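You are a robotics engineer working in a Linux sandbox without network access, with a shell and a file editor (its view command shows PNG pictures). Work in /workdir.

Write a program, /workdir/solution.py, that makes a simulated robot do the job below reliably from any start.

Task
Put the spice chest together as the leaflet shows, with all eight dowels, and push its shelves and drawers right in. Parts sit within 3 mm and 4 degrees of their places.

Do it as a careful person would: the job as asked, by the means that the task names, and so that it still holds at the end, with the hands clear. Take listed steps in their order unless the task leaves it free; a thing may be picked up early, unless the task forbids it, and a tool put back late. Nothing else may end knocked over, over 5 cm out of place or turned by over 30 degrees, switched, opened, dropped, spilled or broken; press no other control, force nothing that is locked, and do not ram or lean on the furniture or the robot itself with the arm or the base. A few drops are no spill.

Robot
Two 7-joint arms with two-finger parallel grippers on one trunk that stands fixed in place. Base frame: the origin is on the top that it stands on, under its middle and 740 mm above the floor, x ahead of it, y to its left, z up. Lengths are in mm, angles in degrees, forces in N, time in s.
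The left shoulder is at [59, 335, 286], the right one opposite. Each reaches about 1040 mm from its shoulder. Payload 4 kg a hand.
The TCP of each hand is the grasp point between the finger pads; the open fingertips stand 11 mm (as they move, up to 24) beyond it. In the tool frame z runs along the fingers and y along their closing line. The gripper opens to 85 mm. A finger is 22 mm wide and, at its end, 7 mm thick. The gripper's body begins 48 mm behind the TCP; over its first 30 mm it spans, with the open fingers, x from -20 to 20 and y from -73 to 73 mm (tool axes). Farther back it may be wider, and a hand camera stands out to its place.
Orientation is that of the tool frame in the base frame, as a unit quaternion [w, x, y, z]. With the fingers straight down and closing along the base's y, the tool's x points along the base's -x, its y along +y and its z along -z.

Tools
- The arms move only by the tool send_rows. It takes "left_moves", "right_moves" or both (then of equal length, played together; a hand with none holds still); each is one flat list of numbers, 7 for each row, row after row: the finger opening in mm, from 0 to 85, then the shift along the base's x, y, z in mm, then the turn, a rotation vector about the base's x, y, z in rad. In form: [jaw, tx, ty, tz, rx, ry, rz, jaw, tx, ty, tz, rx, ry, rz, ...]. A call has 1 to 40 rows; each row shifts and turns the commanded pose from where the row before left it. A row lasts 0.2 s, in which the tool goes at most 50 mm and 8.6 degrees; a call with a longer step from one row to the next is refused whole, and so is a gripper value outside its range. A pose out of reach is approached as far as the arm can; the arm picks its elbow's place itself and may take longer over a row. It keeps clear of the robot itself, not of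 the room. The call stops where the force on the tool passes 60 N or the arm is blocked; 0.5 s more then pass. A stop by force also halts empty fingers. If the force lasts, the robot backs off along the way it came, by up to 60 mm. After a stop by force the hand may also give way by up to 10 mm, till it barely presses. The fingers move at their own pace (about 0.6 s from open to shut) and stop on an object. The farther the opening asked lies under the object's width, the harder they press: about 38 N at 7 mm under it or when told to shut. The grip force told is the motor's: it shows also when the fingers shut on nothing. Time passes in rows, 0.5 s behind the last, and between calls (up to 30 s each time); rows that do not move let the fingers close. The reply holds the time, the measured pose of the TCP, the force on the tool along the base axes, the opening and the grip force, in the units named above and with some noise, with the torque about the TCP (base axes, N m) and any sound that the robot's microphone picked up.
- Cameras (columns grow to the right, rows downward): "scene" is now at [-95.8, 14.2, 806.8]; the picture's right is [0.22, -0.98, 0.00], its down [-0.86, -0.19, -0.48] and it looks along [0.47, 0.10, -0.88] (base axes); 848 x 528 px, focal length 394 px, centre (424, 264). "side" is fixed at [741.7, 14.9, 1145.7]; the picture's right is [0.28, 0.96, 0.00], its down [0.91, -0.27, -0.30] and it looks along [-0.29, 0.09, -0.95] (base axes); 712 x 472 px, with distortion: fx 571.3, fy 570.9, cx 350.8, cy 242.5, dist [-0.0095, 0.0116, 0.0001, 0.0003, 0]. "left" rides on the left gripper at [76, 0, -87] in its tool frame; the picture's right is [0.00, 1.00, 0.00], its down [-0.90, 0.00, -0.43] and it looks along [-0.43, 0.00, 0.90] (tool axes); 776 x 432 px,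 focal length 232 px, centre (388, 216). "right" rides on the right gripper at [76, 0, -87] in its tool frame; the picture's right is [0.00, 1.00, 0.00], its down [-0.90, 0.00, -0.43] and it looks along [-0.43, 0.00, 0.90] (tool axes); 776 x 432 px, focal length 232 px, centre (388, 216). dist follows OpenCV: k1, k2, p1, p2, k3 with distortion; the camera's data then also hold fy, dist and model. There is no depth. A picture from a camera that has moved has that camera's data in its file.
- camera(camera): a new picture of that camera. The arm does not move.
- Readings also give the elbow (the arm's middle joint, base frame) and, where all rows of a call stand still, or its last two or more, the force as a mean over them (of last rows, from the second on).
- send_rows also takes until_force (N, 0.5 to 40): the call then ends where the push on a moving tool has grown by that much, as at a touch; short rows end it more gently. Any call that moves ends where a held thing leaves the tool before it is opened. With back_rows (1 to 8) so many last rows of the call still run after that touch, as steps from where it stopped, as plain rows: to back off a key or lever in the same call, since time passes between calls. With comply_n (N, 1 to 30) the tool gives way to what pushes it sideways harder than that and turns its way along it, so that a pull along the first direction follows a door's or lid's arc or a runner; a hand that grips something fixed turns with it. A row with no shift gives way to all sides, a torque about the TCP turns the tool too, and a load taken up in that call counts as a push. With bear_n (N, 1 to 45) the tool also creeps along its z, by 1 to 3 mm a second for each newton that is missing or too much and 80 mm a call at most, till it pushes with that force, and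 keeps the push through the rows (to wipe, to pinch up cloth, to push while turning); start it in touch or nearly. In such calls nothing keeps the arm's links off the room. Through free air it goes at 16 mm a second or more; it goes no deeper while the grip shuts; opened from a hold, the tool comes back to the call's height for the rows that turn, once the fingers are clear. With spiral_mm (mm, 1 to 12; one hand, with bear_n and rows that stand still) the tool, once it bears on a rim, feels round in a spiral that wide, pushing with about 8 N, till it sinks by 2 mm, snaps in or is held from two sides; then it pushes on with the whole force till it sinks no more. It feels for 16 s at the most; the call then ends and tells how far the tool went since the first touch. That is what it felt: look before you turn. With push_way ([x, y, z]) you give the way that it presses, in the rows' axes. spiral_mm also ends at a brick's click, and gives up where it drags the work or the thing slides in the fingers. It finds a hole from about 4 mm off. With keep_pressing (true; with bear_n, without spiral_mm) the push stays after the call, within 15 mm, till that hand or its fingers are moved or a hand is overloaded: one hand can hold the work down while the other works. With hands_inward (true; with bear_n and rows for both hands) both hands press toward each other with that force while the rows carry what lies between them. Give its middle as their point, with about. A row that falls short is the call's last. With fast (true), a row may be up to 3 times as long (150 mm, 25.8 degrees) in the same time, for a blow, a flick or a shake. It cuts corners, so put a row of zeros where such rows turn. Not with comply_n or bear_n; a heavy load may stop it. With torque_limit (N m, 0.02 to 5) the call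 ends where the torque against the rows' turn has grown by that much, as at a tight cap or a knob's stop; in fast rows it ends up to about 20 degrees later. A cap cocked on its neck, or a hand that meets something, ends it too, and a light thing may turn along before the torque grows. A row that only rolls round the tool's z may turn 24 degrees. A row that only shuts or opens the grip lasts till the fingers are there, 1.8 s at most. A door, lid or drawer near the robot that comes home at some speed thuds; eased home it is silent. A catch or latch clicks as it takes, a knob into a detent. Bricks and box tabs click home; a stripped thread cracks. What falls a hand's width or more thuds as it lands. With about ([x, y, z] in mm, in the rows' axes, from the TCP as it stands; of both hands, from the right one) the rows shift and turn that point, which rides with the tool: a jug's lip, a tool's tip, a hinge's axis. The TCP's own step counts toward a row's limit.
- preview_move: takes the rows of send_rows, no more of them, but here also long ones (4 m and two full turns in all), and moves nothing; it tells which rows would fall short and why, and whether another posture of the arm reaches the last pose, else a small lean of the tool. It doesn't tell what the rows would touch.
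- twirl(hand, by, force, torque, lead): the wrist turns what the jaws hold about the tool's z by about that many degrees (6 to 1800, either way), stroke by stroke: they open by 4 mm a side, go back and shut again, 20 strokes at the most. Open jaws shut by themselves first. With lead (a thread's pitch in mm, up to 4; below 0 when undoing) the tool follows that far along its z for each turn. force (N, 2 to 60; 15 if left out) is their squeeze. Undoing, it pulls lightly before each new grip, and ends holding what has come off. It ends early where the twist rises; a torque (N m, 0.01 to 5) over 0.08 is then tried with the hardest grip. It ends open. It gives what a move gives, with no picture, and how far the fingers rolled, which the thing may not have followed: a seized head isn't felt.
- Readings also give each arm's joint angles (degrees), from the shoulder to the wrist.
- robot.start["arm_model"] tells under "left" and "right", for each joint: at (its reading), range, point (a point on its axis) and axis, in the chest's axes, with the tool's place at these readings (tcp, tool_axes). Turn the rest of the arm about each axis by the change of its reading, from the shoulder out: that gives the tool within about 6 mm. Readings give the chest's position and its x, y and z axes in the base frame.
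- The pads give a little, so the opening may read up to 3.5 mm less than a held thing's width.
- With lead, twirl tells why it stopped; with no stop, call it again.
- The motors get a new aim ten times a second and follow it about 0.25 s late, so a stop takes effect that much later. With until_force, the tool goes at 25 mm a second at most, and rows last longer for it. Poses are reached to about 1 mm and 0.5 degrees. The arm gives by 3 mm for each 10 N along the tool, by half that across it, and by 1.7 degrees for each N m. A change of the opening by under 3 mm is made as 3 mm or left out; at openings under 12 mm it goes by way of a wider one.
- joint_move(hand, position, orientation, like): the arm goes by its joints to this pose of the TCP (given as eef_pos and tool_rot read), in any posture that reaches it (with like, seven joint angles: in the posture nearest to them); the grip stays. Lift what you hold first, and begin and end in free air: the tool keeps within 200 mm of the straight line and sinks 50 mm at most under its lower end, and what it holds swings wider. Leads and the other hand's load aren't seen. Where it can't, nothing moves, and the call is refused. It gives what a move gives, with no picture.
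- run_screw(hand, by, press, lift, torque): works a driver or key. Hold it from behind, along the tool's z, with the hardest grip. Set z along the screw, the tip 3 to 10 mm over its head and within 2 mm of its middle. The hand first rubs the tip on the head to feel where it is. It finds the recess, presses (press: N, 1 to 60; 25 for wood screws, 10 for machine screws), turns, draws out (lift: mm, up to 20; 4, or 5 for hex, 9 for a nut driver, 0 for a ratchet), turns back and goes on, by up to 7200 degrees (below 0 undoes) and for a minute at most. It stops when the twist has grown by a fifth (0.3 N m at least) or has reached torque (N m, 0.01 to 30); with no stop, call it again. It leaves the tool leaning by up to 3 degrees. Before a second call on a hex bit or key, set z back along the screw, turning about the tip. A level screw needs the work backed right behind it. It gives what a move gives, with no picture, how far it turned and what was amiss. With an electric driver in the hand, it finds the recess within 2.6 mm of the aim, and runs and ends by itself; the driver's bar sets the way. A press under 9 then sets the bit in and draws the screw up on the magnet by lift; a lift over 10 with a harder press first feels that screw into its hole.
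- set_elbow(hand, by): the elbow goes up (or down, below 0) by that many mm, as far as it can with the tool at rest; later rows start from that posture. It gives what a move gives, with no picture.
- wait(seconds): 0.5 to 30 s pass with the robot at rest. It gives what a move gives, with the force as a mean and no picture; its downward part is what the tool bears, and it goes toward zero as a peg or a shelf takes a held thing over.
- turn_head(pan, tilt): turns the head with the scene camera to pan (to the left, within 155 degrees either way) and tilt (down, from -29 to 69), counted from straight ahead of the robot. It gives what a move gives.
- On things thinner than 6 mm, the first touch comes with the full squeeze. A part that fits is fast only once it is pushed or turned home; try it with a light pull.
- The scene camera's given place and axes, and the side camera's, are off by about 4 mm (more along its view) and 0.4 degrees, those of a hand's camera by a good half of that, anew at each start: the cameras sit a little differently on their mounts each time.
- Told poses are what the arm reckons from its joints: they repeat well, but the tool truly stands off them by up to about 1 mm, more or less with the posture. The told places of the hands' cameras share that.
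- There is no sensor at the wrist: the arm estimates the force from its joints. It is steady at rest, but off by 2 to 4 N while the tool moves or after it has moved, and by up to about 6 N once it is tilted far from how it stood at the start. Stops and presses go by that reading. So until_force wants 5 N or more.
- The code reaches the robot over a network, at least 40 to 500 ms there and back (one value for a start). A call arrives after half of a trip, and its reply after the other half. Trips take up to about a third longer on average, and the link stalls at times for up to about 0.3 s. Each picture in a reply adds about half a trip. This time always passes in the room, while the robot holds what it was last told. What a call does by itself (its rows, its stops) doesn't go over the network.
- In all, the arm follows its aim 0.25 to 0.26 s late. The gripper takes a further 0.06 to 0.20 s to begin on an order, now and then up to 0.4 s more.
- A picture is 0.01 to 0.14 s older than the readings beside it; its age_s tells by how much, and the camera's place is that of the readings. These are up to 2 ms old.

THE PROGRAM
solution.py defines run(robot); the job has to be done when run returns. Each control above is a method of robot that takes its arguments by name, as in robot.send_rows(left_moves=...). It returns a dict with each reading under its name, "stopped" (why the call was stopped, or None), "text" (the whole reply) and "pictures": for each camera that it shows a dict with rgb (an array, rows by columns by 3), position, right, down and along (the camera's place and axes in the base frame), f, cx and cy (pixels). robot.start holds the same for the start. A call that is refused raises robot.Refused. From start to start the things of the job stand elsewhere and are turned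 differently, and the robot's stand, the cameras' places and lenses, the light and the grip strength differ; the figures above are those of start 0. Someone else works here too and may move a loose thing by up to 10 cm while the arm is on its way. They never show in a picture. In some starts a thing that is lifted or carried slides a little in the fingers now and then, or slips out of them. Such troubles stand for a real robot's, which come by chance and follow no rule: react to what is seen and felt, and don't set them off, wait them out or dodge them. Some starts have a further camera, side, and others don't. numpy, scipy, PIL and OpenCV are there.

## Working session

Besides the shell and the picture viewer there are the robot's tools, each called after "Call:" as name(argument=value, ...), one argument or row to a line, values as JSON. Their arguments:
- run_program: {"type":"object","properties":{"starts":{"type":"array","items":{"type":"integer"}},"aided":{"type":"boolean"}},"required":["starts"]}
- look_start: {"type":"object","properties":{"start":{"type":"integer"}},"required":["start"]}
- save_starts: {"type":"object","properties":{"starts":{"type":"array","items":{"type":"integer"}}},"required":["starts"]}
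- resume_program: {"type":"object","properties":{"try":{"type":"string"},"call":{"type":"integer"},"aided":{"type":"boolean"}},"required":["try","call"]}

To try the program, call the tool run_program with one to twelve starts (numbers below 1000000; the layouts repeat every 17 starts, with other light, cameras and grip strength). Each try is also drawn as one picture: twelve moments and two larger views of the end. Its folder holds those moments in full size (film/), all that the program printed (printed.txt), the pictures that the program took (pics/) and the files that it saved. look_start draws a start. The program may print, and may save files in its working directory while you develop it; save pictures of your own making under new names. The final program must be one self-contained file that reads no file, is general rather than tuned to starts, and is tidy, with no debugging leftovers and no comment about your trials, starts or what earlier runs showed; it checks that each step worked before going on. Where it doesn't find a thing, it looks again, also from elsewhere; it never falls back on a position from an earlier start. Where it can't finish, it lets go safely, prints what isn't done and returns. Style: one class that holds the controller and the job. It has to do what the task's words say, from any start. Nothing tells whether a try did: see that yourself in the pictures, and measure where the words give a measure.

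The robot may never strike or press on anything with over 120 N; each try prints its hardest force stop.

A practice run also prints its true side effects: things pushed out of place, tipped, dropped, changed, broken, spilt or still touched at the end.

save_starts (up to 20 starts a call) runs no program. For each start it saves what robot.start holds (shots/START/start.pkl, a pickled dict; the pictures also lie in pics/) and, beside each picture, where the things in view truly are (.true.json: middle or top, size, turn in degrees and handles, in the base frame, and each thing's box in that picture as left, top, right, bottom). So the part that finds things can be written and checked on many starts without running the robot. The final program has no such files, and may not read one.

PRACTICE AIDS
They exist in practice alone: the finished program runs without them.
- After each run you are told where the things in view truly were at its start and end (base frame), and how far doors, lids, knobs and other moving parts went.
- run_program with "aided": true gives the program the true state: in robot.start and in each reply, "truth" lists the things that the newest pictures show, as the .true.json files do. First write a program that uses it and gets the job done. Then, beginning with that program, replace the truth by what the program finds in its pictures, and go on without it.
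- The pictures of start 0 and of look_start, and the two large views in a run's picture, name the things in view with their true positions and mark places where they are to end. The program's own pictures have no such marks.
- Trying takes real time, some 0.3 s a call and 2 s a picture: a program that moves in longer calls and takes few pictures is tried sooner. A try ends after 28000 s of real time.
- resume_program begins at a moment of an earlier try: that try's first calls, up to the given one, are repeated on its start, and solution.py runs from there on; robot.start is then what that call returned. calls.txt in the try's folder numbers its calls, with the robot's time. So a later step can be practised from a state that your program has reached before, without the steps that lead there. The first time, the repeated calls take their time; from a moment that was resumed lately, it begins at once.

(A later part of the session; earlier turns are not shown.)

```bash
cd /workdir && cat src/20_see.py src/25_search.py
```

```text
    # ------------------------------------------------------------------ seeing

    @staticmethod
    def kind(name):
        return name.split()[0]

    @staticmethod
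    def outline(kind):
        """Points on the edges of a kind of thing: place, direction, both faces' normals, weight, round or not."""
        samples = []

        def ring(centre, radius, count, weight, wall):
            for angle in np.linspace(0, 2 * np.pi, count, endpoint=False):
                out = np.array([np.cos(angle), np.sin(angle), 0])
                samples.append([*(centre + radius * out), -out[1], out[0], 0, 0, 0, 1,
                                *(out if wall else (0, 0, 1)), weight, wall])

        if kind == 'dowel':
            ring(np.array([0, 0, 34.4]), 3.8, 16, 1, True)
            samples += [[x, y, 35 - z, a, b, c, 0, 0, -1, *rest] for x, y, z, a, b, c, _, _, _, *rest in samples]
            for angle, z in lattice(np.arange(0, 360, 20), (5, 10, 14, 18, 22, 26, 30)):
                faces = [turn('z', angle + half)[:3, 0] for half in (-10, 10)]
                samples.append([*carry(turn('z', angle), (4, 0, z)), 0, 0, 1, *faces[0], *faces[1], 1, True])
            return np.array(samples, float)
        boxes = np.reshape(BOXES[kind], (-1, 3, 2))[:4]
        for number, box in enumerate(boxes):
            crest = kind == 'top' and number == 1
            for axis, first, second in itertools.product(range(3), (0, 1), (0, 1)):
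                i, j = (axis + 1) % 3, (axis + 2) % 3
                length = box[axis, 1] - box[axis, 0]
                count = int(np.clip(length / 5, 4, 24))
                for share in (np.arange(count) + 0.5) / count * 0.92 + 0.04:
                    point = np.empty(3)
                    point[[axis, i, j]] = box[axis, 0] + share * length, box[i, first], box[j, second]
                    if crest:
                        point[2] = 18 + (point[2] - 18) * (1 - 14 / 36 * (point[0] / 70) ** 2)
                    normals = np.eye(3)[[i, j]] * [[2 * first - 1], [2 * second - 1]]
                    probes = point + 0.8 * np.array([normals[0] - normals[1], normals[1] - normals[0]])
                    buried = ((probes[:, None] > boxes[..., 0]) & (probes[:, None] < boxes[..., 1])).all(2)
                    if kind == 'shelf' and axis != 2:
                        samples += [[*point - BEVEL * other, *np.eye(3)[axis], *face, *unit(face + other), 1, True]
                                    for face, other in (normals, normals[::-1])]
                    elif not np.delete(buried, number, 1).any():
                        samples.append([*point, *np.eye(3)[axis], *normals.ravel(), 1, False])
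        for hole in HOLES.get(kind, ()):
            ring(hole - (0, 0, 0.7), 3.9, 12, 2, False)
        return np.array(samples, float)

    def solids(self, names, poses=None):
        """The boxes of these things, each as the pose of its middle and its half sizes."""
        found = []
        for name in names:
            for box in np.reshape(BOXES[self.kind(name)], (-1, 3, 2)):
                pose = (poses or self.where)[name] @ shift(*box.mean(1))
                found.append((pose, np.diff(box)[:, 0] / 2))
        return found

    def corners(self, names):
        return [carry(pose, lattice((-1, 1), (-1, 1), (-1, 1)) * half) for pose, half in self.solids(names)]

    def view(self, source, picture):
        """A picture with its camera's pose and a mask of what the robot does not hide."""
        camera = shift(*picture['position'])
        camera[:3, :3] = Rotation.from_matrix(
            np.transpose([picture[key] for key in ('right', 'down', 'along')])).as_matrix()
        rgb = picture['rgb'].astype(np.float32)
        height, width = rgb.shape[:2]
        rows, columns = np.mgrid[2:height:4, 2:width:4]
        rays = unit(np.dstack([columns - picture['cx'], rows - picture['cy'], np.full(rows.shape, picture['f'])]))
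        balls = np.concatenate([self.body(each) for each in HANDS])
        centres = carry(inverse(camera), balls[:, :3])
        distance = np.linalg.norm(centres, axis=1)
        apart = distance > balls[:, 3] + 30
        limit = np.sqrt(distance[apart] ** 2 - (balls[apart, 3] + 1.5) ** 2)
        hidden = (rays @ centres[apart].T > limit).any(2)
        clear = cv2.resize((~hidden).astype(np.uint8), (width, height), interpolation=cv2.INTER_NEAREST)
        clear = cv2.erode(clear, np.ones((7, 7), np.uint8), borderType=cv2.BORDER_CONSTANT, borderValue=0)
        tones = np.log(rgb + 10) @ np.float32([[1 / 3, 1, -0.5], [1 / 3, 0, 1], [1 / 3, -1, -0.5]])
        plain = tones[:height // 2:4, ::4].reshape(-1, 3)
        plain = plain[(plain[:, 0] > 4) & (np.abs(plain[:, 2]) < 0.12)]
        grey = np.median(plain[plain[:, 1] <= np.percentile(plain[:, 1], 15)], 0) if len(plain) else (4.7, 0, 0)
        return dict(source=source, camera=camera, f=picture['f'], centre=np.array([picture['cx'], picture['cy']]),
                    rgb=cv2.GaussianBlur(rgb, (0, 0), 0.5), tones=cv2.GaussianBlur(tones, (0, 0), 0.8),
                    grey=grey, clear=clear)

    def snap(self, source):
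        return self.view(source, self.robot.camera(camera=source)['pictures'][source])

    def eye(self, view, mount=None):
        return view['camera'] @ nudge(self.mount[view['source']] if mount is None else mount)

    def project(self, view, points, mount=None):
        seen = carry(inverse(self.eye(view, mount)), points)
        return view['centre'] + view['f'] * seen[..., :2] / np.maximum(seen[..., 2:], 1)

    @staticmethod
    def sample(image, pixels, method=cv2.INTER_LINEAR):
        at = np.clip(pixels - 0.5, -9, 4000).astype(np.float32).reshape(len(pixels), -1, 2)
        values = cv2.remap(image, at[..., 0], at[..., 1], method)
        return values.reshape(pixels.shape[:-1] + image.shape[2:])

    def in_sight(self, view, points, solids):
        """Which points lie in the picture, with neither the robot nor a box before them."""
        seen = self.sample(view['clear'], self.project(view, points), cv2.INTER_NEAREST) > 0
        eye = self.eye(view)[:3, 3]
        for pose, half in solids:
            origin = carry(inverse(pose), eye)
            rays = (points - eye) @ pose[:3, :3]
            rays = np.where(np.abs(rays) < 1e-6, 1e-6, rays)
            ends = (np.array([0.4 - half, half - 0.4])[:, None] - origin) / rays
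            enter, leave = ends.min(0).max(1), ends.max(0).min(1)
            seen &= ~((enter < leave) & (enter > 0) & (enter < 1 - 2 / np.linalg.norm(rays, axis=1)))
        return seen

    def edges(self, view, samples, solids, span):
        """Finds the picture's edge beside each visible sample, within span pixels."""
        points, eye = samples[:, :3], self.eye(view)[:3, 3]
        sight = unit(eye - points)
        facing = np.sort([(samples[:, 6:9] * sight).sum(1), (samples[:, 9:12] * sight).sum(1)], 0)
        usable = np.where(samples[:, 13] > 0, (facing[0] < 0) & (facing[1] > 0),
                          (facing[1] > 0.08) & ((facing[0] < 0) | (facing[0] > 0.08)))
        index = np.flatnonzero(usable)
        if len(index):
            index = index[self.in_sight(view, points[index], solids)]
        if not len(index):
            return None
        pixels = self.project(view, points[index])
        across = unit(self.project(view, points[index] + samples[index, 3:6] * 0.1) - pixels)[:, ::-1] * (1, -1)
        steps = np.arange(-span - 1, span + 1.01, 0.25)
        profile = self.sample(view['rgb'], pixels[:, None] + across[:, None] * steps[:, None], cv2.INTER_CUBIC)
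        slope = profile[:, 6:] - profile[:, :-6]
        strength, steps = np.linalg.norm(slope, axis=2), steps[3:-3]
        peaks = (strength[:, 1:-1] >= strength[:, :-2]) & (strength[:, 1:-1] > strength[:, 2:])
        best = 1 + (np.sqrt(strength[:, 1:-1]) * peaks * np.exp(-0.7 * (steps[1:-1] / span) ** 2)).argmax(1)
        row = np.arange(len(best))
        before, peak, after = (strength[row, best + k] for k in (-1, 0, 1))
        offset = steps[best] + 0.125 * np.clip((before - after) / np.minimum(before - 2 * peak + after, -1e-6), -1, 1)
        contrast = peak / (profile[row, best + 3].mean(1) + 40) * peaks[row, best - 1]
        return dict(index=index, pixels=pixels + across * offset[:, None], across=across,
                    sign=np.sign(slope[row, best].sum(1)), trust=np.clip((contrast - 0.05) / 0.15, 0, 1))

    @staticmethod
    def moved(samples, pose):
        axes = (samples[:, 3:12].reshape(-1, 3) @ pose[:3, :3].T).reshape(-1, 9)
        return np.c_[carry(pose, samples[:, :3]), axes, samples[:, 12:]]

    def model(self, members):
        """The edge samples of things with these poses, without the holes that dowels fill."""
        local = np.concatenate([self.moved(self.outlines[self.kind(name)], place) for name, place in members.items()])
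        for name, place in members.items():
            if self.kind(name) == 'dowel':
                apart = np.linalg.norm(local[:, :3] - carry(place, (0, 0, 19)), axis=1)
                local = local[(local[:, 12] < 2) | (apart > 12)]
        return local

    def trace(self, members, local, pose, views, span):
        """For each picture that shows some of these things' edges, what it shows beside them."""
        solids = self.solids([name for name in self.where if name not in members])
        solids += self.solids([name for name in members if self.kind(name) != 'dowel'],
                              {name: pose @ place for name, place in members.items()})
        return [(view, seen) for view in views if (seen := self.edges(view, self.moved(local, pose), solids, span))]

    def guesses(self, members, pose, views, steps, count=3):
        """Of the poses that these steps lead to, a few whose edges lie near edges in the pictures."""
        local = self.model(members)
        poses = np.tile(np.eye(4), (len(steps), 1, 1))
        poses[:, :3, :3], poses[:, :3, 3] = Rotation.from_rotvec(steps[:, 3:], degrees=True).as_matrix(), steps[:, :3]
        score, found = np.zeros(len(steps)), []
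        for view, seen in self.trace(members, local, pose, views, 2):
            points = self.spread(pose @ poses, local[seen['index'], :3])
            scale = view['f'] / np.linalg.norm(points[0] - self.eye(view)[:3, 3], axis=1, keepdims=True)
            pixels, aside = self.project(view, points), seen['across'] * np.maximum(1.5 * scale, 1)
            first, second = (self.sample(view['rgb'], pixels + way * aside) for way in (1, -1))
            contrast = np.linalg.norm(first - second, axis=2) / ((first + second).mean(2) / 2 + 40)
            score += np.clip(contrast / 0.3, 0, 1).sum(1)
        score *= 1 - 0.003 * np.linalg.norm(steps, axis=1)
        for _ in range(count):
            found.append(pose @ poses[score.argmax()])
            score[np.abs(steps - steps[score.argmax()]).max(1) < 4] = -1
        return found

    def match(self, members, pose, views, leeway, steps, enough=SURE):
        """Like fit; where that bears out too little, it also starts from the poses that the steps lead to."""
        best = first = self.fit(members, pose, views, leeway)
        if 0 < first[2] and first[1] < enough:
            for guess in self.guesses(members, pose, views, steps):
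                other = self.fit(members, guess, views, leeway, (4, 3, 2))
                if other[1] > max(best[1], first[1] + 0.08) and other[2] > 0.6 * first[2]:
                    best = other
        return best

    def fit(self, members, pose, views, leeway=(9, 9, 0, 0, 0, 5), spans=(6, 3, 2), mount=None):
        """Lays things that move as one onto the pictures' edges.

        members gives their poses in a common frame and pose the guess for that frame, which may be off by
        leeway along and about its own axes. With mount, the camera's seat is fitted too, within that leeway.
        Returns the pose, the share of its edges that the pictures bear out, and how many were in sight.
        """
        local, source = self.model(members), views[0]['source']
        seat = self.mount[source].copy()
        prior = np.r_[leeway, np.zeros(6) if mount is None else mount, 0.3]
        free, values = np.flatnonzero(prior), np.zeros(13)

        def misses(values):
            points = carry(pose @ nudge(values), local[:, :3])
            seats = None if mount is None else seat + values[6:12]
            return np.concatenate([
                ((self.project(view, points[seen['index']], seats) - seen['pixels']) * seen['across']).sum(1)
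                - values[12] * seen['sign'] for view, seen in found])

        for span in spans:
            found = self.trace(members, local, pose @ nudge(values), views, span)
            if not found:
                return pose, 0.0, 0
            weight = np.concatenate([local[seen['index'], 12] for _, seen in found])
            trust = np.concatenate([seen['trust'] for _, seen in found])
            miss = misses(values)
            slopes = np.transpose([(misses(values + 0.02 * np.eye(13)[k]) - miss) / 0.02 for k in free])
            step = np.zeros(len(free))
            for scale in np.geomspace(span / 2, span / 6, 5):
                heed = weight * trust / (1 + ((miss + slopes @ step) / scale) ** 2) ** 2 / (span / 3) ** 2
                normal = slopes.T @ (slopes * heed[:, None]) + np.diag(prior[free] ** -2.0)
                step = -np.linalg.solve(normal, slopes.T @ (heed * miss) + values[free] / prior[free] ** 2)
            values[free] += step
            if mount is not None:
                self.mount[source] = seat + values[6:12]
        agree = np.minimum(2 * trust, 1) * (np.abs(miss + slopes @ step) < 0.9)
        return pose @ nudge(values), float(agree @ weight / weight.sum()), len(weight)

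    def layer(self, views, z, corner, shape, grain):
        """What the pictures show of a level plane: its edges, by doubled angle, and its three tones."""
        xs, ys = np.meshgrid(*(corner[k] + grain * np.arange(2 * shape[k]) / 2 for k in (0, 1)), indexing='ij')
        points = np.dstack([xs, ys, np.full(xs.shape, z)])
        total, weights = np.zeros((*xs.shape, 5), np.float32), np.full(xs.shape, 0.05, np.float32)
        for view in views:
            pixels = self.project(view, points)
            rays = self.eye(view)[:3, 3] - points
            steep = np.maximum(rays[..., 2], 0) / np.linalg.norm(rays, axis=2)
            weight = cv2.erode(self.sample(view['clear'], pixels, cv2.INTER_NEAREST), np.ones((5, 5), np.uint8))
            weight = weight * steep ** 4 * (self.eye(view)[:3, 2] @ -rays.transpose(0, 2, 1) > 20)
            tones = cv2.GaussianBlur(self.sample(view['tones'], pixels), (0, 0), 0.8)
            gx, gy = (cv2.Sobel(tones, cv2.CV_32F, k, 1 - k) / 4 for k in (0, 1))
            xx, yy, xy = (gx * gx).sum(2), (gy * gy).sum(2), (gx * gy).sum(2)
            edge = np.dstack([xx - yy, 2 * xy]) / (xx + yy + 0.02)[..., None]
            total += np.dstack([edge, tones - view['grey']]) * weight[..., None]
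            weights += weight
        total /= weights[..., None]
        total[..., :2] = cv2.GaussianBlur(total[..., :2], (0, 0), 1.0)
        return total[::2, ::2]

    def pattern(self, members):
        """What marks things from above: level outlines, and spots whose tone differs from that beside them."""
        lines, spots = {}, {}

        def line(start, end):
            along = end - start
            points = np.linspace(start, end, int(np.linalg.norm(along) / 3) + 3)[1:-1]
            normal = np.full(len(points), np.degrees(np.arctan2(along[0], -along[1])))
            lines.setdefault(2 * round(points[:, 2].mean() / 2), []).append(np.c_[points[:, :2], normal])

        def spot(inner, outer, tone):
            spots.setdefault((2 * round(inner[:, 2].mean() / 2), tone), []).append((inner[:, :2], outer[:, :2]))

        def around(points, radius):
            return (points[:, None] + radius * lattice((-1, 1), (-1, 1), (0,))).reshape(-1, 3)

        kinds = {self.kind(name) for name in members}
        hidden = {'siderack', 'shelfrack'} | (kinds - {'top'} if 'top' in kinds else {'shelf'} if 'plinth' in kinds else set())
        for name, place in members.items():
            kind = self.kind(name)
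            box = np.reshape((-61, 61, -54, 54, 0, 42) if kind == 'drawer' else BOXES[kind][0], (3, 2))
            up = np.abs(place[2, :3]).argmax()
            i, j = (up + 1) % 3, (up + 2) % 3
            corners = np.full((5, 3), float(box[up, int(place[2, up] > 0)]))
            corners[:, i], corners[:, j] = box[i, [0, 1, 1, 0, 0]], box[j, [0, 0, 1, 1, 0]]
            corners = carry(place, corners)
            across = np.arange(-54, 55, 6)
            if kind in hidden:
                continue
            if kind == 'dowel' and up == 2:
                head = corners[:4].mean(0, keepdims=True) - (0, 0, 5)
                spot(head, around(head, 11), (0.45, 0.25, 0))
                continue
            if kind == 'stand':
                ends = np.arange(-200, 201, 10)
                line(*carry(place, [(-200, 0, 3), (200, 0, 3)]))
                spot(carry(place, lattice(ends, (20,), (10,))), carry(place, lattice(ends, (-20,), (10,))), (0.4, 0, 0))
                continue
            if kind == 'leaflet':
                for ends in ([(-200, 0, 300), (200, 0, 300)], [(-210, 0, 140), (-210, 0, 160)], [(210, 0, 140), (210, 0, 160)]):
                    line(*carry(place, ends))
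                continue
            for start, end in itertools.pairwise(corners):
                line(start, end)
            sizes = np.diff(box)[[i, j], 0]
            if kind == 'drawer':
                warm, green = {'red': (0.3, -0.25), 'yellow': (0.35, 0.2), 'green': (-0.35, 0.2)}[name.split()[1]]
                for tone in ((0, warm, 0), (0, 0, green)):
                    spot(carry(place, lattice(across, (-48,), (42,))), carry(place, lattice(across, (-10, 10, 30), (42,))), tone)
            elif kind == 'shelf' and up != 2 or kind == 'dowel' or (sizes.min() > 100 and 'side' not in kinds - {kind}):
                rim = np.concatenate([np.linspace(start, end, 9)[1:-1] for start, end in itertools.pairwise(corners)])
                out = np.repeat(unit(corners[1:] + corners[:-1] - 2 * corners[:4].mean(0)), 7, 0)
                spot(rim - out * min(sizes.min() / 2, 10), rim + out * 9, (0.45, 0, 0) if kind == 'shelf' else (0, 0.5, 0))
            if kind == 'top':
                for y in (16, 28):
                    line(*carry(place, [(-54, y, 50), (54, y, 50)]))
            if kind in HOLES and up == 2 and not kinds & {'dowel', 'back'} and (kind == 'side' or len(members) == 1):
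                holes = carry(place, HOLES[kind])
                beside = carry(place, np.r_[HOLES[kind] + (0, 11, 0), HOLES[kind] - (0, 11, 0)])
                spot(holes, beside, (-0.5 if kind == 'side' else -0.3, 0, 0))
        return ([(z, np.concatenate(each)) for z, each in lines.items()],
                [(z, *map(np.concatenate, zip(*each)), tone) for (z, tone), each in spots.items()])

    def search(self, members, views, middle=(450, -30), reach=(560, 720), count=4):
        """The likeliest poses, within reach of a place, of things that stand together; each with its score."""
        lines, spots = self.pattern(members)
        grain, margin = (8.0, 280) if 'stand' in members else (3.5, 115)
        shape = tuple(fft.next_fast_len(int(2 * (each + margin) / grain), True) for each in reach)
        corner = np.array(middle) - grain * np.array(shape) / 2
        spectra = {z: fft.rfft2(self.layer(views, z, corner, shape, grain), axes=(0, 1))
                   for z in {term[0] for term in lines + spots}}

        def stencil(points, values, yaw):
            cells = -(points @ turn('z', yaw)[:2, :2].T) / grain
            image, low = np.zeros(shape, np.float32), np.floor(cells).astype(int)
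            for step in lattice((0, 1), (0, 1)).astype(int):
                share = np.prod(1 - np.abs(cells - low - step), axis=1)
                np.add.at(image, tuple(((low + step) % shape).T), values * share / len(points))
            return fft.rfft2(image)

        best, yaws = np.full(shape, -1.0), np.zeros(shape)
        for yaw in range(0, 360, 5):
            terms = []
            for z, line in lines:
                doubled = np.radians(2 * (line[:, 2] + yaw))
                terms.append(1.5 * sum(spectra[z][..., k] * stencil(line[:, :2], wave(doubled), yaw)
                                       for k, wave in enumerate((np.cos, np.sin))))
            for z, inner, outer, tone in spots:
                terms.append(spectra[z][..., 2:] @ np.float32(np.divide(tone, np.dot(tone, tone)))
                             * (stencil(inner, 1, yaw) - stencil(outer, 1, yaw)))
            score = np.mean([np.clip(fft.irfft2(term, shape), -0.5, 1) for term in terms], 0)
            yaws[score > best] = yaw
            best = np.maximum(best, score)
        places = corner + grain * np.dstack(np.meshgrid(*map(np.arange, shape), indexing='ij'))
        best[(np.abs(places - middle) > reach).any(2)] = -1
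        found = []
        for _ in range(count):
            cell = np.unravel_index(best.argmax(), shape)
            found.append((shift(*places[cell]) @ turn('z', yaws[cell]), best[cell]))
            best[np.linalg.norm(places - places[cell], axis=2) < 25] = -1
        return found
```

```bash
cd /workdir && cat src/30_move.py
```

```text
    # ------------------------------------------------------------------ planning

    def load(self, name, grip):
        """A held thing as small balls in the tool frame; grip is the tool's pose in its frame."""
        points = [lattice(*(np.linspace(low, high, int((high - low) / 28) + 2) for low, high in box))
                  for box in np.reshape(BOXES[self.kind(name)], (-1, 3, 2))]
        points = carry(inverse(grip), np.concatenate(points))
        return np.c_[points, np.zeros(len(points))]

    def gap(self, balls, skip=(), table=True):
        """For each set of balls, the least distance to the table and the things; the pads need less of it."""
        flat = balls.reshape(-1, 4).astype(np.float32)
        least = np.minimum(flat[:, 2] - flat[:, 3], 60) if table else np.full(len(flat), 60, np.float32)
        for pose, half in self.solids([name for name in self.where if name not in skip]):
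            extent = np.abs(pose[:3, :3]) @ half + 60
            near = np.flatnonzero(flat[:, 2] - flat[:, 3] < pose[2, 3] + extent[2])
            near = near[(np.abs(flat[near, :2] - pose[:2, 3]) < extent[:2] + flat[near, 3:]).all(1)]
            beyond = np.abs((flat[near, :3] - pose[:3, 3]) @ pose[:3, :3]) - half
            distance = np.linalg.norm(np.maximum(beyond, 0), axis=1) + np.minimum(beyond.max(1), 0)
            least[near] = np.minimum(least[near], distance - flat[near, 3])
        least[flat[:, 3] == PAD] *= 4
        return least.reshape(balls.shape[:-1]).min(-1)

    def room(self, hand, postures, jaw, skip=(), load=None, other=None):
        """The free room round the arm, and round what it carries, in each posture."""
        extra = self.hand_balls(jaw) if load is None else np.r_[self.hand_balls(jaw), load]
        balls = self.balls(hand, postures, extra)
        least = self.gap(balls, skip)
        mate = HANDS[hand == 'left']
        other = self.body(mate) if other is None else other
        outer = balls[:, 12:] if load is not None else balls[:, 12:][:, balls[0, 12:, 3] > 20]
        for own, rest in ((balls[:, balls[0, :, 3] > 20], other[other[:, 3] > 20]), (outer, self.column(hand))):
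            for ball in rest:
                least = np.minimum(least, (np.linalg.norm(own[..., :3] - ball[:3], axis=2) - own[..., 3]).min(1)
                                   - ball[3] - 15)
        return least

    def margin(self, hand, postures):
        limits = self.arms[hand]['range']
        return np.minimum(postures - limits[:, 0], limits[:, 1] - postures).min(-1)

    def rate(self, hand, routes, jaw, skip=(), start=None):
        """The cost of the best way to run each route of tool poses, and the posture to enter it in."""
        routes = np.array(routes)
        ways = lattice(range(len(routes)), (0, 20, -20, 40, -40, 65, -65), (1, -1))
        which = ways[:, 0].astype(int)
        posture, miss = self.postures(hand, routes[which, -1], ways[:, 1], ways[:, 2])
        path = [posture]
        for k in range(routes.shape[1] - 2, -1, -1):
            posture, off = self.follow(hand, posture, routes[which, k])
            path.insert(0, posture)
            miss = np.maximum(miss, off)
        path = np.stack(path, 1)
        margin = self.margin(hand, path).min(1)
        start = np.broadcast_to(self.joints(hand) if start is None else start, (len(routes), 7))[which]
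        cost = (np.abs(path[:, 0] - start).max(1) / 30 + np.abs(ways[:, 1]) / 12 + np.maximum(15 - margin, 0) / 2
                + 3 * (ways[:, 2] < 0) + 3 * (path[:, 0, 5] * start[:, 5] < 0)
                + np.maximum(40 - path[..., 3].min(1), 0) / 3 + np.maximum(25 - np.abs(path[..., 5]).min(1), 0) / 5)
        cost[(miss > 0.5) | (margin < 4) | (path[..., 3].min(1) < 14)] = np.inf
        alive = np.flatnonzero(np.isfinite(cost))
        if len(alive):
            mate = HANDS[hand == 'left']
            parked = self.balls(mate, self.rest(mate)[None], self.hand_balls(85))[0]
            room = self.room(hand, path[alive].reshape(-1, 7), jaw, skip, other=np.r_[self.column(mate), parked])
            room = room.reshape(len(alive), -1).min(1)
            cost[alive] += np.where(room < 0, np.inf, np.maximum(14 - room, 0) ** 2 / 8)
        best = cost.reshape(len(routes), -1).argmin(1) + np.arange(len(routes)) * (len(ways) // len(routes))
        return cost[best], path[best, 0]

    def perch(self, hand, bearing, radius, tilt=0):
        """A posture high over the table, with the camera on the far side."""
        pose = (shift(*self.arms[hand]['shoulder'][:2]) @ turn('z', bearing) @ shift(radius, 0, 380)
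                @ turn('y', -tilt) @ turn('z', 180) @ DOWN)
        return self.postures(hand, pose[None], np.zeros(1), np.ones(1))[0][0]

    def rest(self, hand):
        return self.perch(hand, 15 if hand == 'left' else -15, 320)

    def exits(self, hand, posture, skip, load):
        """The postures, 40 mm apart, on the best straight way up and out from one, and the room in each."""
        pose = self.chain(hand, posture[None])[0][0]
        inward = unit((self.arms[hand]['shoulder'] - pose[:3, 3]) * (1, 1, 0))
        options = []
        for rank, aside in enumerate((0 * inward, 0.5 * inward, -pose[:3, 2], -0.5 * inward, 1.5 * inward)):
            step, stack = 40 * unit(aside - SINK), [posture]
            while len(stack) < 9:
                (ahead,), (miss,) = self.follow(hand, stack[-1][None], (shift(*step * len(stack)) @ pose)[None])
                if miss > 0.5 or self.margin(hand, ahead) < 4 or ahead[3] < 18:
                    break
                stack.append(ahead)
            room = self.room(hand, np.array(stack), self.jaw[hand], skip, load)
            count = np.argmax(np.r_[room, -99] < min(room[0], 10) - 3)
            options.append((min(room[:count].max(), 50) + min(count, 6) * step[2] / 8 - 4 * rank, stack[:count], room))
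            if options[-1][0] > 75:
                break
        return max(options, key=lambda option: option[0])[1:]

    def way(self, hand, goal):
        """The postures of a free way to a goal; the tool goes straight to the first and from the last."""
        skip, load = (), None
        if self.held[hand]:
            skip = self.riders(self.held[hand][0])
            load = np.concatenate([self.load(each, inverse(self.where[each]) @ self.tool(hand)) for each in skip])
        (outs, out_room), (ins, in_room) = (self.exits(hand, each, skip, load) for each in (self.joints(hand), goal))
        options, chance = [], np.random.default_rng(0)
        for (up, first), (down, last) in itertools.product(enumerate(outs), enumerate(ins)):
            middle, needed = (first + last) / 2, np.clip(min(out_room[up], in_room[down]) - 2, 12, 25)
            arch = np.array([0, -1, 0, 0, 0, 0.5 * np.sign(middle[5]), 0])
            detours = [[], [middle + 20 * arch], [middle + 40 * arch]]
            if up == len(outs) - 1 and down == len(ins) - 1:
                detours += [[middle + 25 * arch + each] for each in chance.normal(0, 30, (150, 7))]
            for detour in detours:
                stops = [first, *detour, last]
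                effort = np.abs(np.diff(stops, axis=0)).max(1).sum() / 20 + (up + down) / 5 + 0.6 * bool(up) + 0.6 * bool(down)
                options.append((effort + sum(np.abs(each - middle).sum() for each in detour) / 8, needed, stops))
        fallback = 0, None
        for _, needed, stops in sorted(options, key=lambda option: option[0]):
            path = np.concatenate([np.linspace(a, b, int(np.abs(b - a).max() / 3) + 4)
                                   for a, b in itertools.pairwise(stops)])
            if self.margin(hand, path).min() < min(3, self.margin(hand, stops[0])):
                continue
            room = self.room(hand, path, self.jaw[hand], skip, load).min()
            if room >= needed:
                return stops
            if room > fallback[0] + 1:
                fallback = room, stops
        if fallback[1] is None:
            raise Unfinished(f'the {hand} arm finds no free way')
        self.say('   tight way', fallback[0])
        return fallback[1]

    # ------------------------------------------------------------------ moving

    def riders(self, name):
        """The things that move with this one."""
        return [each for each, group in self.group.items() if group == self.group[name]]

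    def put(self, name, pose):
        """Notes a thing's new pose, and that of all that moves with it."""
        motion = pose @ inverse(self.where[name])
        for each in self.riders(name):
            self.where[each] = motion @ self.where[each]

    def call(self, control, **arguments):
        """Works a control and keeps track of what is held; tells whether it ran to its end."""
        self.state = getattr(self.robot, control)(**arguments)
        for hand in filter(self.held.get, HANDS):
            name, grip = self.held[hand]
            if self.state[hand + '_opening'] < HANDLING[self.kind(name)]['width'] - 4:
                self.held[hand] = None
                self.astray.add(name)
                raise Unfinished(f'the {name} has slipped out of the fingers')
            self.put(name, self.tool(hand) @ inverse(grip))
        return not self.state['stopped'] and 'out of reach' not in self.state['text']

    def go(self, hand, *goals, jaw=None, step=45, pause=0, **options):
        """Takes the tool straight from pose to pose; tells whether nothing stopped it."""
        if jaw is not None:
            self.jaw[hand] = float(jaw)
        rows = []
        for start, goal in itertools.pairwise((self.aim[hand], *goals)):
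            move = change(start, goal)
            count = int(np.ceil(max(np.linalg.norm(move[:3]) / step, np.linalg.norm(move[3:]) / 8, 0.5)))
            rows += [self.jaw[hand], *(move[:3] / count).tolist(), *np.radians(move[3:] / count).tolist()] * count
        rows += [self.jaw[hand], 0, 0, 0, 0, 0, 0] * pause
        for first in range(0, len(rows), 280):
            if not self.call('send_rows', **{hand + '_moves': rows[first:first + 280]}, **options):
                self.aim[hand] = self.tool(hand)
                return False
        self.aim[hand] = goals[-1]
        return True

    def glide(self, hand, *goals, **options):
        """A move through free air, which has to arrive."""
        if not self.go(hand, *goals, **options):
            raise Unfinished(f'the {hand} hand was stopped: {self.state["stopped"] or "out of reach"}')

    def grip(self, hand, jaw):
        self.go(hand, self.aim[hand], jaw=jaw)
        return self.state[hand + '_opening']

    def swing(self, hand, goal):
        """Takes the arm to a posture along a straight line in its joints."""
        start = self.joints(hand)
        path = self.chain(hand, np.linspace(start, goal, 9))[0]
        places = path[:, :3, 3]
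        direct = (np.linalg.norm(places - np.linspace(places[0], places[-1], 9), axis=1).max() < 130
                  and places[:, 2].min() > places[[0, -1], 2].min() - 30)
        x, y, z, w = Rotation.from_matrix(path[-1, :3, :3]).as_quat().tolist()
        try:
            arrived = direct and self.call('joint_move', hand=hand, position=places[-1].tolist(),
                                           orientation=[w, x, y, z], like=goal.tolist())
        except self.robot.Refused:
            self.say('REFUSED', start, goal)
            if np.abs(goal - start).max() < 30:
                return self.glide(hand, *path[1:])
            direct = False
        if not direct:
            self.swing(hand, (start + goal) / 2)
            return self.swing(hand, goal)
        self.aim[hand] = path[-1] if arrived else self.tool(hand)
        if not arrived:
            raise Unfinished(f'the {hand} arm was stopped: {self.state["stopped"]}')

    def travel(self, hand, goal):
        """Takes the arm to a posture round everything known, with the other arm out of the way."""
        mate = HANDS[hand == 'left']
        for each, posture in ((mate, self.rest(mate)), (hand, goal)):
            pose = self.chain(each, posture[None])[0][0]
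            move = change(self.tool(each), pose)
            if np.linalg.norm(move[:3]) < 3 and np.linalg.norm(move[3:]) < 2:
                continue
            stops = self.way(each, posture)
            if np.any(stops[0] != self.joints(each)):
                self.glide(each, self.chain(each, stops[0][None])[0][0])
            for stop in stops[1:]:
                self.swing(each, stop)
            if np.any(stops[-1] != posture):
                self.glide(each, pose)

    def settle(self, hand, goal, within=0.4, tries=4):
        """Brings the tool to a pose as closely as it will go, across its own axis above all."""
        wanted = goal
        for attempt in range(tries):
            self.glide(hand, wanted, step=25)
            miss = change(self.tool(hand), goal)
            across = np.linalg.norm(miss[:3] @ goal[:3, :2])
            if across < within + 0.05 * attempt and abs(miss[:3] @ goal[:3, 2]) < 1 and np.abs(miss[3:]).max() < 0.3:
                break
            wanted = changed(wanted, miss * 0.6)
        return changed(wanted, miss * 0.5) @ inverse(goal)

    def give(self, hand, direction):
        """How the tool's aim runs ahead of it for each newton that it pushes with."""
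        motion = self.jacobian(*self.chain(hand, self.joints(hand)[None]))[0]
        twist = motion.T @ (motion[:, :3] @ direction / STIFFNESS)
        return np.r_[1000 * twist[:3] + SAG * direction, np.degrees(twist[3:])]

    def press(self, hand, start, direction, touch, depth, limit, trim=np.eye(4)):
        """Pushes along a straight line from start, allowing for the arm's give, so that no side load builds up.

        It expects to meet resistance after touch mm, and ends at depth or at limit newtons.
        Returns how far the tool went; the push is taken off again.
        """
        give = self.give(hand, direction)
        spring = give[:3] @ direction
        skew = give / spring - np.r_[direction, 0, 0, 0]
        idle = self.force(hand) @ direction
        sent, lag, stiff, gone = touch, 0, 0.5, 0
        while True:
            step = np.clip((limit - lag / spring) * spring + 0.5, 1.5, 3.5)
            sent += step
            goal = changed(trim @ start, np.r_[direction * sent, 0, 0, 0] + skew * (lag + stiff * step))
            free = self.go(hand, goal, step=6)
            gone = (self.tool(hand) - start)[:3, 3] @ direction
            stiff = np.clip((sent - gone - lag) / step, 0, 1)
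            lag = max(sent - gone, 0)
            if not free or gone >= depth or idle - self.force(hand) @ direction >= limit or lag > 1.6 * limit * spring:
                break
        self.go(hand, shift(*direction * gone) @ trim @ start, step=8)
        return gone
```

```bash
cd /workdir && cat src/40_find.py src/45_site.py
```

```text
    # ------------------------------------------------------------------ finding things

    def cluster(self, names):
        """These things' poses in a level frame under their middle, and that frame."""
        frame = shift(*np.mean([pose[:2, 3] for pose, _ in self.solids(names)], 0))
        return {name: inverse(frame) @ self.where[name] for name in names}, frame

    def grounded(self, name):
        """The same for a thing and all that moves with it, with the lowest of them put flat on the table."""
        members, frame = self.cluster(self.riders(name))
        lowest = min(corners[:, 2].min() for corners in self.corners(members))
        return {each: shift(z=-lowest) @ place for each, place in members.items()}, frame

    def sight(self, name, views, still=0.0):
        """Finds a standing thing, and all that moves with it, near where it was; tells how well it is borne out.

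        What is known of its place is kept if it seems to have moved by less than still.
        """
        members, frame = self.grounded(name)
        pose, quality, count = self.match(members, frame, views, (5, 5, 1, 0, 0, 3), SHOVES)
        self.say('   sight', name, views[0]['source'], '%.2f %d' % (quality, count), change(frame, pose)[[0, 1, 2, 5]])
        if count < 40:
            return 0.0
        if quality >= LIKELY and self.apart(frame, pose) >= still:
            self.put(name, pose @ members[name])
        return quality

    @staticmethod
    def apart(first, second):
        """By about how much the corners of a part differ between two poses."""
        return np.linalg.norm(change(first, second) * (1, 1, 1, 1.5, 1.5, 1.5))

    def refine(self, name, views, leeway, steps=np.zeros((1, 6))):
        """Fits one part by itself, in its own axes, as it may sit a little differently among the others."""
        pose, quality, count = self.match({name: shift()}, self.where[name], views, leeway, steps, 0.85)
        self.say('   refine', name, '%.2f %d' % (quality, count), change(shift(), inverse(self.where[name]) @ pose))
        if quality >= LIKELY:
            self.where[name] = pose
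        return quality

    def track(self, hand):
        """Finds the chest in new pictures from a hand and from the head, and makes the two agree; returns them."""
        own, head = self.snap(hand), self.snap('scene')
        if self.sight('plinth', [own]) < SURE:
            seen = self.sight('plinth', [head], 1.5)
            if self.sight('plinth', [own]) < LIKELY:
                if seen < LIKELY:
                    self.astray.add('plinth')
                    raise Unfinished('the chest is not where it was')
                return [own, head]
        self.register(head, self.riders('plinth'), (2, 2, 2, 0.1, 0.1, 0.1))
        return [own, head]

    def register(self, view, names, leeway):
        """Corrects the head camera's seat so that its picture shows these things where they are known to be."""
        before = self.mount['scene']
        members = {name: self.where[name] for name in names}
        _, quality, count = self.fit(members, shift(), [view], np.zeros(6), (5, 3, 2, 2), leeway)
        self.say('   register %.2f %d' % (quality, count), self.mount['scene'] - before)
        if quality < LIKELY or count < 60:
            self.mount['scene'] = before

    def look_over(self):
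        """Pictures of the whole table from both hands."""
        views = []
        for hand, stations in (('left', ((-45, 280, 0), (-50, 520, 10), (-20, 520, 10), (10, 520, 10))),
                               ('right', ((-15, 320, 0), (-10, 520, 10), (25, 520, 10), (60, 520, 10), (55, 280, 0)))):
            for station in () if self.held[hand] else stations:
                self.travel(hand, self.perch(hand, *station))
                views.append(self.snap(hand))
        return views

    def hover(self, point):
        """Pictures of a place from above, two from a free hand and one from the head."""
        views = [self.snap('scene')]
        for yaws in (range(0, 180, 30), range(180, 360, 30)):
            options = []
            for hand in (hand for hand in HANDS if not self.held[hand]):
                stations = lattice(yaws, (260, 330, 400), (25, -80))
                cost, postures = self.rate(hand, [[self.above((*point[:2], 0), *each)] for each in stations], 85)
                cost += stations[:, 1] / 25 - stations[:, 2] / 40
                options.append((cost.min(), hand, postures[cost.argmin()]))
            cost, hand, posture = min(options, key=lambda option: option[0])
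            if np.isfinite(cost):
                self.travel(hand, posture)
                self.grip(hand, 85)
                views.insert(0, self.snap(hand))
        return views

    def seek(self, members, views, *area):
        """The pose that best explains the pictures for things that stand together, and its merit."""
        others = self.chart(self.footprints([name for name in self.where if name not in members], 31))
        fits = [(0.0, None)]
        for pose, score in self.search(members, views, *area):
            pose, quality, count = self.fit(members, pose, views)
            if count >= 12 and others(pose[:3, 3]) > -10:
                fits.append((score + quality, pose))
        self.say('   seek', list(members)[:1], np.round([fit[0] for fit in fits[1:]], 2))
        return max(fits, key=lambda fit: fit[0])

    def survey(self):
        """Looks over the table and finds everything."""
        for hand in HANDS:
            self.glide(hand, shift(z=max(380 - self.tool(hand)[2, 3], 0)) @ self.aim[hand], jaw=85)
        self.where = dict(FIXED)
        views = self.look_over()
        for group, members in GROUPS.items():
            merit, pose = self.seek(members, views)
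            if merit < 0.9:
                merit, pose = self.seek(members, [*views, self.snap('scene')])
            if merit < 0.9:
                raise Unfinished(f'the {group} was not found')
            for name, place in members.items():
                self.where[name], self.group[name] = pose @ place, group
        self.table = np.concatenate(self.footprints(self.group))
        middle = np.mean([self.where[group][:3, 3] for group in GROUPS], 0)
        x, y, z = (middle - self.robot.start['pictures']['scene']['position']).tolist()
        self.call('turn_head', pan=math.degrees(math.atan2(y, x)), tilt=math.degrees(math.atan2(-z, math.hypot(x, y))))
        self.register(self.snap('scene'), self.group, (4, 4, 6, 0.4, 0.4, 0.4))

    def review(self):
        """Follows, in a picture from the head, whatever has been moved on the table."""
        views = [self.snap('scene')]
        for group in GROUPS:
            if group in self.group.values() and not self.holder(group) and group not in self.astray:
                members, frame = self.grounded(group)
                _, quality, count = self.fit(members, frame, views, (5, 5, 0, 0, 0, 3), (3, 2))
                if count >= 60 and quality < 0.8 and all(self.pattern(members)):
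                    merit, pose = self.seek(members, views, frame[:2, 3], (125, 125))
                    self.say('   review', group, '%.2f %d' % (quality, count), 'merit %.2f' % merit)
                    if merit >= 1 and self.fit(members, pose, views, spans=(2,))[1] > max(quality + 0.15, 0.8):
                        self.say('   MOVED', group, change(frame, pose))
                        self.put(group, pose @ members[group])

    def find_again(self, name):
        """Finds a thing that has been moved or has slipped out of the fingers."""
        last = self.where[name][:3, 3]
        holder, seat = self.origin.get(name, (None, None))
        if self.group[name] == name and holder:
            self.where[name] = self.where[holder] @ seat if holder != name else shift(*last[:2]) @ turn('z', heading(self.where[name]))
        for attempt in range(2):
            views = self.look_over() + [self.snap('scene')] if attempt else self.hover(last)
            if self.group[name] == name and holder not in (None, name):
                self.sight(holder, views)
                self.where[name] = self.where[holder] @ seat
                steps = SHOVES[:1] * 0 if self.kind(name) == 'dowel' else SHOVES[SHOVES[:, 5] == 0]
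                if self.refine(name, views, (3, 3, 1, 2, 2, 2), steps) >= SURE:
                    self.group[name] = holder
                    return
                choices = [{name: shift(z=z) @ LYING} for z in (0, 20, 26)] if self.kind(name) == 'dowel' else []
            elif self.sight(name, views) >= SURE:
                return
            else:
                choices = [self.grounded(name)[0]]
            area = () if attempt else (last[:2], (170, 170))
            merit, pose, members = max(((*self.seek(members, views, *area), members) for members in choices),
                                       key=lambda choice: choice[0], default=(0, None, None))
            if merit >= 0.9:
                return self.put(name, pose @ members[name])
        raise Unfinished(f'the {name} cannot be found where a hand could take it')

    @staticmethod
    def above(point, yaw, height, lead=25):
        """The tool's pose, fingers down, that has the camera so high over a point and lead mm past it."""
        return shift(*point) @ turn('z', yaw) @ DOWN @ shift(lead - CAMERA[0], 0, -CAMERA[2] - height)

    def calibrate(self, hand):
        """Finds how the hand's camera sits, from pictures of one thing taken with the wrist turned about."""
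        plans = []
        for name in ('plinth', 'top', 'block', *DRAWERS):
            point = carry(self.where[name], (0, 0, 25))
            x, y, _ = point - self.arms[hand]['shoulder']
            stations = []
            for roll, height, aside in ((90, 290, 0), (90, 180, 0), (180, 200, 70), (180, 200, -70), (270, 180, 0), (270, 290, 0)):
                poses = [self.above(point, np.degrees(np.arctan2(y, x)) + roll, height + rise, 10) @ shift(y=aside)
                         for rise in (0, 40, 80, 120)]
                cost, postures = self.rate(hand, [[pose] for pose in poses], 85)
                if np.isfinite(cost).any():
                    stations.append(postures[np.argmin(cost + 3 * np.arange(4))])
            plans.append((name, stations))
            if len(stations) == 6:
                break
        name, stations = max(plans, key=lambda plan: len(plan[1]))
        views = []
        for posture in stations:
            self.travel(hand, posture)
            views.append(self.snap(hand))
        members, frame = self.grounded(name)
        frame = self.match(members, frame, views, (9, 9, 0, 0, 0, 5), SHOVES, LIKELY)[0]
        pose, quality, _ = self.fit(members, frame, views, (9, 9, 0, 0, 0, 5), (9, 5, 3, 2, 2),
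                                    mount=(1.5, 1.5, 2.5, 0.2, 0.2, 0.2))
        self.say('cal', hand, name, len(views), '%.2f' % quality, self.mount[hand])
        if quality < 0.85:
            self.mount[hand] = np.zeros(6)
            self.astray.add(name)
            raise Unfinished(f'the {hand} camera does not show the {name} as it should')
        self.put(name, pose @ members[name])

    # ------------------------------------------------------------------ room on the table

    def footprints(self, names, above=0):
        """The corners of these things' boxes, where they stand higher than that, and of the arms' feet."""
        feet = [arm['shoulder'] + lattice((-48, 48), (-48, 48), (0,)) for arm in self.arms.values()]
        return [each for each in self.corners(names) if each[:, 2].max() > above] + feet

    @staticmethod
    def chart(footprints):
        """A function that tells how far points lie outside these footprints, seen from above."""
        def cells(points):
            return np.clip(((points[..., :2] + (600, 1200)) / 2).round().astype(np.int32), 0, (999, 1199))

        image = np.zeros((1000, 1200), np.uint8)
        for points in footprints:
            cv2.fillConvexPoly(image, cv2.convexHull(cells(points)[:, ::-1].copy()), 1)
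        distance = 2 * (cv2.distanceTransform(1 - image, cv2.DIST_L2, 5) - cv2.distanceTransform(image, cv2.DIST_L2, 5))
        return lambda points: distance[tuple(np.moveaxis(cells(points), -1, 0))]

    @staticmethod
    def rim(x0, x1, y0, y1):
        xs, ys = (np.linspace(low, high, int((high - low) / 12) + 2) for low, high in ((x0, x1), (y0, y1)))
        return np.r_[lattice(xs, (y0, y1), (0,)), lattice((x0, x1), ys, (0,))]

    @staticmethod
    def spread(poses, points):
        return points @ poses[:, :3, :3].transpose(0, 2, 1) + poses[:, None, :3, 3]

    def slides(self):
        """Poses that the plinth can be slid to on the table, what that costs, and the pose before each."""
        others = [name for name in self.where if name not in self.riders('plinth')]
        free, tall = self.chart(self.footprints(others)), self.chart(self.footprints(others, 70))
        offsets = np.arange(-300, 301, 10)
        shape = (48, len(offsets), len(offsets))
        poses = np.repeat([self.where['plinth'] @ turn('z', 7.5 * k) for k in range(48)], len(offsets) ** 2, 0)
        poses[:, :2, 3] += np.tile(lattice(offsets, offsets), (48, 1))
        origin = len(offsets) ** 2 // 2
        near = np.flatnonzero((self.chart([self.table])(poses[:, :3, 3]) < -40) & (free(poses[:, :3, 3]) > 60)
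                              | (np.arange(len(poses)) == origin))
        rim = self.spread(poses[near], self.rim(*BOXES['plinth'][0][:4]))
        room, weight = free(rim).min(1), np.full(len(poses), np.inf)
        weight[near] = (1 + np.maximum(20 - room, 0) / 5 + np.maximum(4 - room, 0) * 10
                        + np.maximum(45 - tall(rim).min(1), 0) / 12)
        weight[near[(room < -4) & (near != origin)]] = np.inf
        index, links = np.arange(len(poses)).reshape(shape), []
        for step in lattice((-1, 0, 1), (-1, 0, 1), (-1, 0, 1)).astype(int)[14:]:
            ends = np.array([index, np.roll(index, step, (0, 1, 2))]).reshape(2, -1)
            ends = ends[:, np.isfinite(weight[ends]).all(0)]
            ends = ends[:, np.abs(poses[ends[0], :2, 3] - poses[ends[1], :2, 3]).max(1) < 15]
            links.append(np.r_[ends, [weight[ends].mean(0) * np.linalg.norm(step)]])
        first, second, length = np.concatenate(links, 1)
        graph = sparse.coo_matrix((length, (first.astype(int), second.astype(int))), (len(poses),) * 2)
        return poses, *sparse.csgraph.dijkstra(graph, False, origin, return_predecessors=True)

    def site_cost(self, chest):
        """How hard it would be to put the shelves and the drawers into a chest that stands there."""
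        now = self.where
        self.where = {name: pose for name, pose in now.items() if name not in self.riders('plinth')}
        self.where.update({name: chest @ PLACES[name] for name in ('side left', 'side right', 'back')}, plinth=chest)
        cost = 0
        for name in ('shelf 0', 'shelf 1'):
            if np.isfinite(cost):
                cost += self.choose(name, self.path(name))[0] / 2
                self.where[name] = chest @ PLACES[name]
        if np.isfinite(cost):
            cost += self.choose_push('shelf 0', 66)[0] / 3
            self.where = {name: pose for name, pose in self.where.items() if self.kind(name) != 'dowel'}
            self.where['top'] = chest @ PLACES['top']
            for name in DRAWERS[::2]:
                places = [self.placings(hand, name).min() for hand in HANDS]
                cost += (min(places) + min(max(places), 15) / 2 + self.choose_push(name, 66)[0]) / 3
        self.where = now
        return cost

    def find_site(self):
        """The way to slide the plinth to where the shelves and drawers can go in from its front."""
        poses, effort, before = self.slides()
        gone = [*self.riders('plinth'), 'side left', 'side right', 'back']
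        stay = [name for name in self.where if name not in gone]
        free, high = (self.chart(self.footprints(stay, height)) for height in (0, 24))
        lasting = self.chart(self.footprints([name for name in stay if self.kind(name) != 'dowel'], 24))
        sites = np.flatnonzero(np.isfinite(effort))
        sites = sites[self.chart([self.table])(self.spread(poses[sites], HOLES['plinth'])).max(1) < -8]
        room = np.minimum(free(self.spread(poses[sites], self.rim(-86, 86, -65, 65))).min(1),
                          lasting(self.spread(poses[sites], self.rim(-76, 76, -205, -65))).min(1))
        sites, room = sites[room > 5], room[room > 5]
        outlay = effort[sites] / 25 + np.maximum(25 - room, 0) / 6
        grips, promise = HANDLING['shelf']['grips'], []
        for hand in HANDS:
            shoulder = self.arms[hand]['shoulder']
            reach = np.linalg.norm(poses[sites, :2, 3] - shoulder[:2], axis=1)
            picks = np.max([self.picks(hand, name, grips, self.where[name], gone)[0] for name in ('shelf 0', 'shelf 1')], 0)
            for grip, pick in zip(grips, picks):
                lane = np.array([carry(pose @ grip, lattice((0,), (0,), np.linspace(-WRIST, -90, 6)))
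                                 for pose in self.path('shelf 0', shift())])
                gap = high(self.spread(poses[sites], lane.reshape(-1, 3))).min(1)
                span = np.linalg.norm(self.spread(poses[sites], lane[:, 0]) - shoulder, axis=2)
                cost = (outlay + pick + np.maximum(55 - gap, 0) / 4 + np.maximum(span.max(1) - 640, 0) / 25
                        + np.maximum(np.abs(reach - 460) - 90, 0) / 25)
                cost[(gap < 25) | (span.min(1) < 300) | (span.max(1) > 715) | (reach > 640) | (reach < 280)] = np.inf
                promise.append(cost)
        promise, options = np.min(promise, 0), []
        while np.isfinite(promise).any() and len(options) < 80 and sum(np.isfinite(cost) for cost, _ in options) < 10:
            k = promise.argmin()
            options.append((outlay[k] + self.site_cost(poses[sites[k]]), sites[k]))
            apart = np.linalg.norm(poses[sites] - poses[sites[k]], axis=1)
            promise += 4 * (np.hypot(apart[:, 3], 120 * apart[:, 0]) < 45)
            promise[np.hypot(apart[:, 3], 120 * apart[:, 0]) < 20] = np.inf
        cost, site = min(options, default=(np.inf, None))
        self.say('sites', np.round([cost for cost, _ in options]))
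        if not np.isfinite(cost):
            raise Unfinished('there is no room to slide the shelves in')
        way = [site]
        while before[way[0]] >= 0:
            way.insert(0, before[way[0]])
        return list(poses[way])

    def drag(self, way):
        """Slides the plinth by a pair of its dowels along as much of a way as one grip allows."""
        steps = np.array([change(first, second) for first, second in itertools.pairwise(way)])
        steps = np.array([np.convolve(column, (0.25, 0.5, 0.25)) for column in steps.T]).T
        way = list(itertools.accumulate(steps, changed, initial=way[0]))
        grips, options = HANDLING['plinth']['grips'], []
        for hand, share in itertools.product(HANDS, (1, 0.65, 0.35)):
            part = way[:max(round(share * len(way)), 2)]
            cost, postures = self.rate(hand, [self.approach(way[0] @ grip) + [pose @ grip for pose in part]
                                              for grip in grips], 85, self.riders('plinth'))
            options.append((cost.min() + 30 * (1 - share), hand, grips[cost.argmin()], postures[cost.argmin()], part))
        cost, hand, grip, posture, part = min(options, key=lambda option: option[0])
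        self.say('drag', hand, 'cost %.1f' % cost, len(part), len(way), change(way[0], way[-1]))
        if not np.isfinite(cost):
            raise Unfinished('neither hand can slide the plinth')
        self.travel(hand, posture)
        self.track(hand)
        if self.apart(way[0], self.where['plinth']) > 12:
            raise Unfinished('the plinth has been moved')
        _, before, grasp = self.approach(self.where['plinth'] @ grip)
        self.glide(hand, before, grasp, jaw=85, step=20)
        if abs(self.grip(hand, 0) - HANDLING['plinth']['width']) < 3:
            self.held[hand] = 'plinth', grip
            self.go(hand, *[pose @ grip for pose in part[1:]], step=6, pause=1)
            self.say('   dragged', change(self.aim[hand], self.tool(hand)), self.force(hand), self.state[hand + '_opening'])
        self.held[hand] = None
        self.grip(hand, 85)
        self.glide(hand, self.aim[hand] @ shift(z=-40), self.approach(self.aim[hand])[0])
        self.track(hand)

    def position(self):
        """Slides the plinth to where the shelves and the drawers can go in."""
        way = self.find_site()
        for _ in range(4):
            gaps = [self.apart(pose, self.where['plinth']) for pose in way]
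            if gaps[-1] < 7:
                return
            self.drag([self.where['plinth'], *way[min(np.argmin(gaps) + 1, len(way) - 1):]])
        raise Unfinished('the plinth does not slide to a free place')

    def placings(self, hand, name):
        """For each grip on a part, the cost of taking it along its last way in."""
        handling = HANDLING[self.kind(name)]
        return self.rate(hand, [[pose @ grip for pose in self.path(name)] for grip in handling['grips']],
                         handling['width'] + 10, [name], self.rest(hand))[0]

    def fetch(self, name):
        """Moves a drawer or the top to a free spot from which a hand can take it to its place."""
        handling = HANDLING[self.kind(name)]
        apron = carry(self.where['plinth'], lattice((-110, 110), (-230, 0), (0,)))
        free = self.chart(self.footprints([each for each in self.where if each != name]) + [apron])
        spots = np.array([shift(x, y) @ turn('z', yaw) for x, y, yaw in
                          lattice(range(100, 800, 25), range(-700, 701, 25), range(0, 360, 30))])
        rim = self.spread(spots, self.rim(*(BOXES['top'][0][:4] if name == 'top' else (-61, 61, -72, 54))))
        room = free(rim).min(1)
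        keep = (room > 8) & (free(spots[:, :3, 3]) > 50) & (self.chart([self.table])(rim).max(1) < 10)
        spots, room, options = spots[keep], room[keep], []
        for hand in HANDS:
            places = self.placings(hand, name)
            usable = np.argsort(places)[:min(np.isfinite(places).sum(), 4)]
            reach = [np.linalg.norm(spots[:, :2, 3] - self.arms[each]['shoulder'][:2], axis=1) for each in (hand, *HANDS)]
            promise = (np.maximum(np.abs(reach[0] - 450) - 100, 0) / 20 + np.maximum(np.max(reach, 0) - 600, 0) / 40
                       + np.maximum(35 - room, 0) / 5)
            for _ in range(min(25, len(spots)) if len(usable) else 0):
                k = promise.argmin()
                picks = self.picks(hand, name, [handling['grips'][each] for each in usable], spots[k])[0]
                options.append(((picks + places[usable]).min() + max(35 - room[k], 0) / 5, spots[k]))
                apart = np.linalg.norm(spots - spots[k], axis=1)
                promise += 10 * (np.hypot(apart[:, 3], 80 * apart[:, 0]) < 60)
        options = sorted((option for option in options if np.isfinite(option[0])), key=lambda option: option[0])
        plans = []
        for cost, spot in options:
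            path = [shift(z=50) @ spot, spot]
            plan = self.choose(name, path, handling.get('others'))
            if np.isfinite(plan[0]):
                plans.append((cost + plan[0], path))
            if len(plans) == 5:
                break
        if not plans:
            raise Unfinished(f'the {name} cannot be brought within reach')
        cost, path = min(plans, key=lambda plan: plan[0])
        self.say('fetch', name, '%.1f' % cost, path[1][:2, 3], heading(path[1]))
        hand = self.take(name, path, handling.get('others'))
        self.bring(hand, path)
        self.check_grip(hand, [self.snap(hand)])
        self.glide(hand, shift(z=8) @ path[1] @ self.held[hand][1], shift(z=-1) @ path[1] @ self.held[hand][1], step=15)
        self.release(hand, name)
        self.where[name] = path[1]
```

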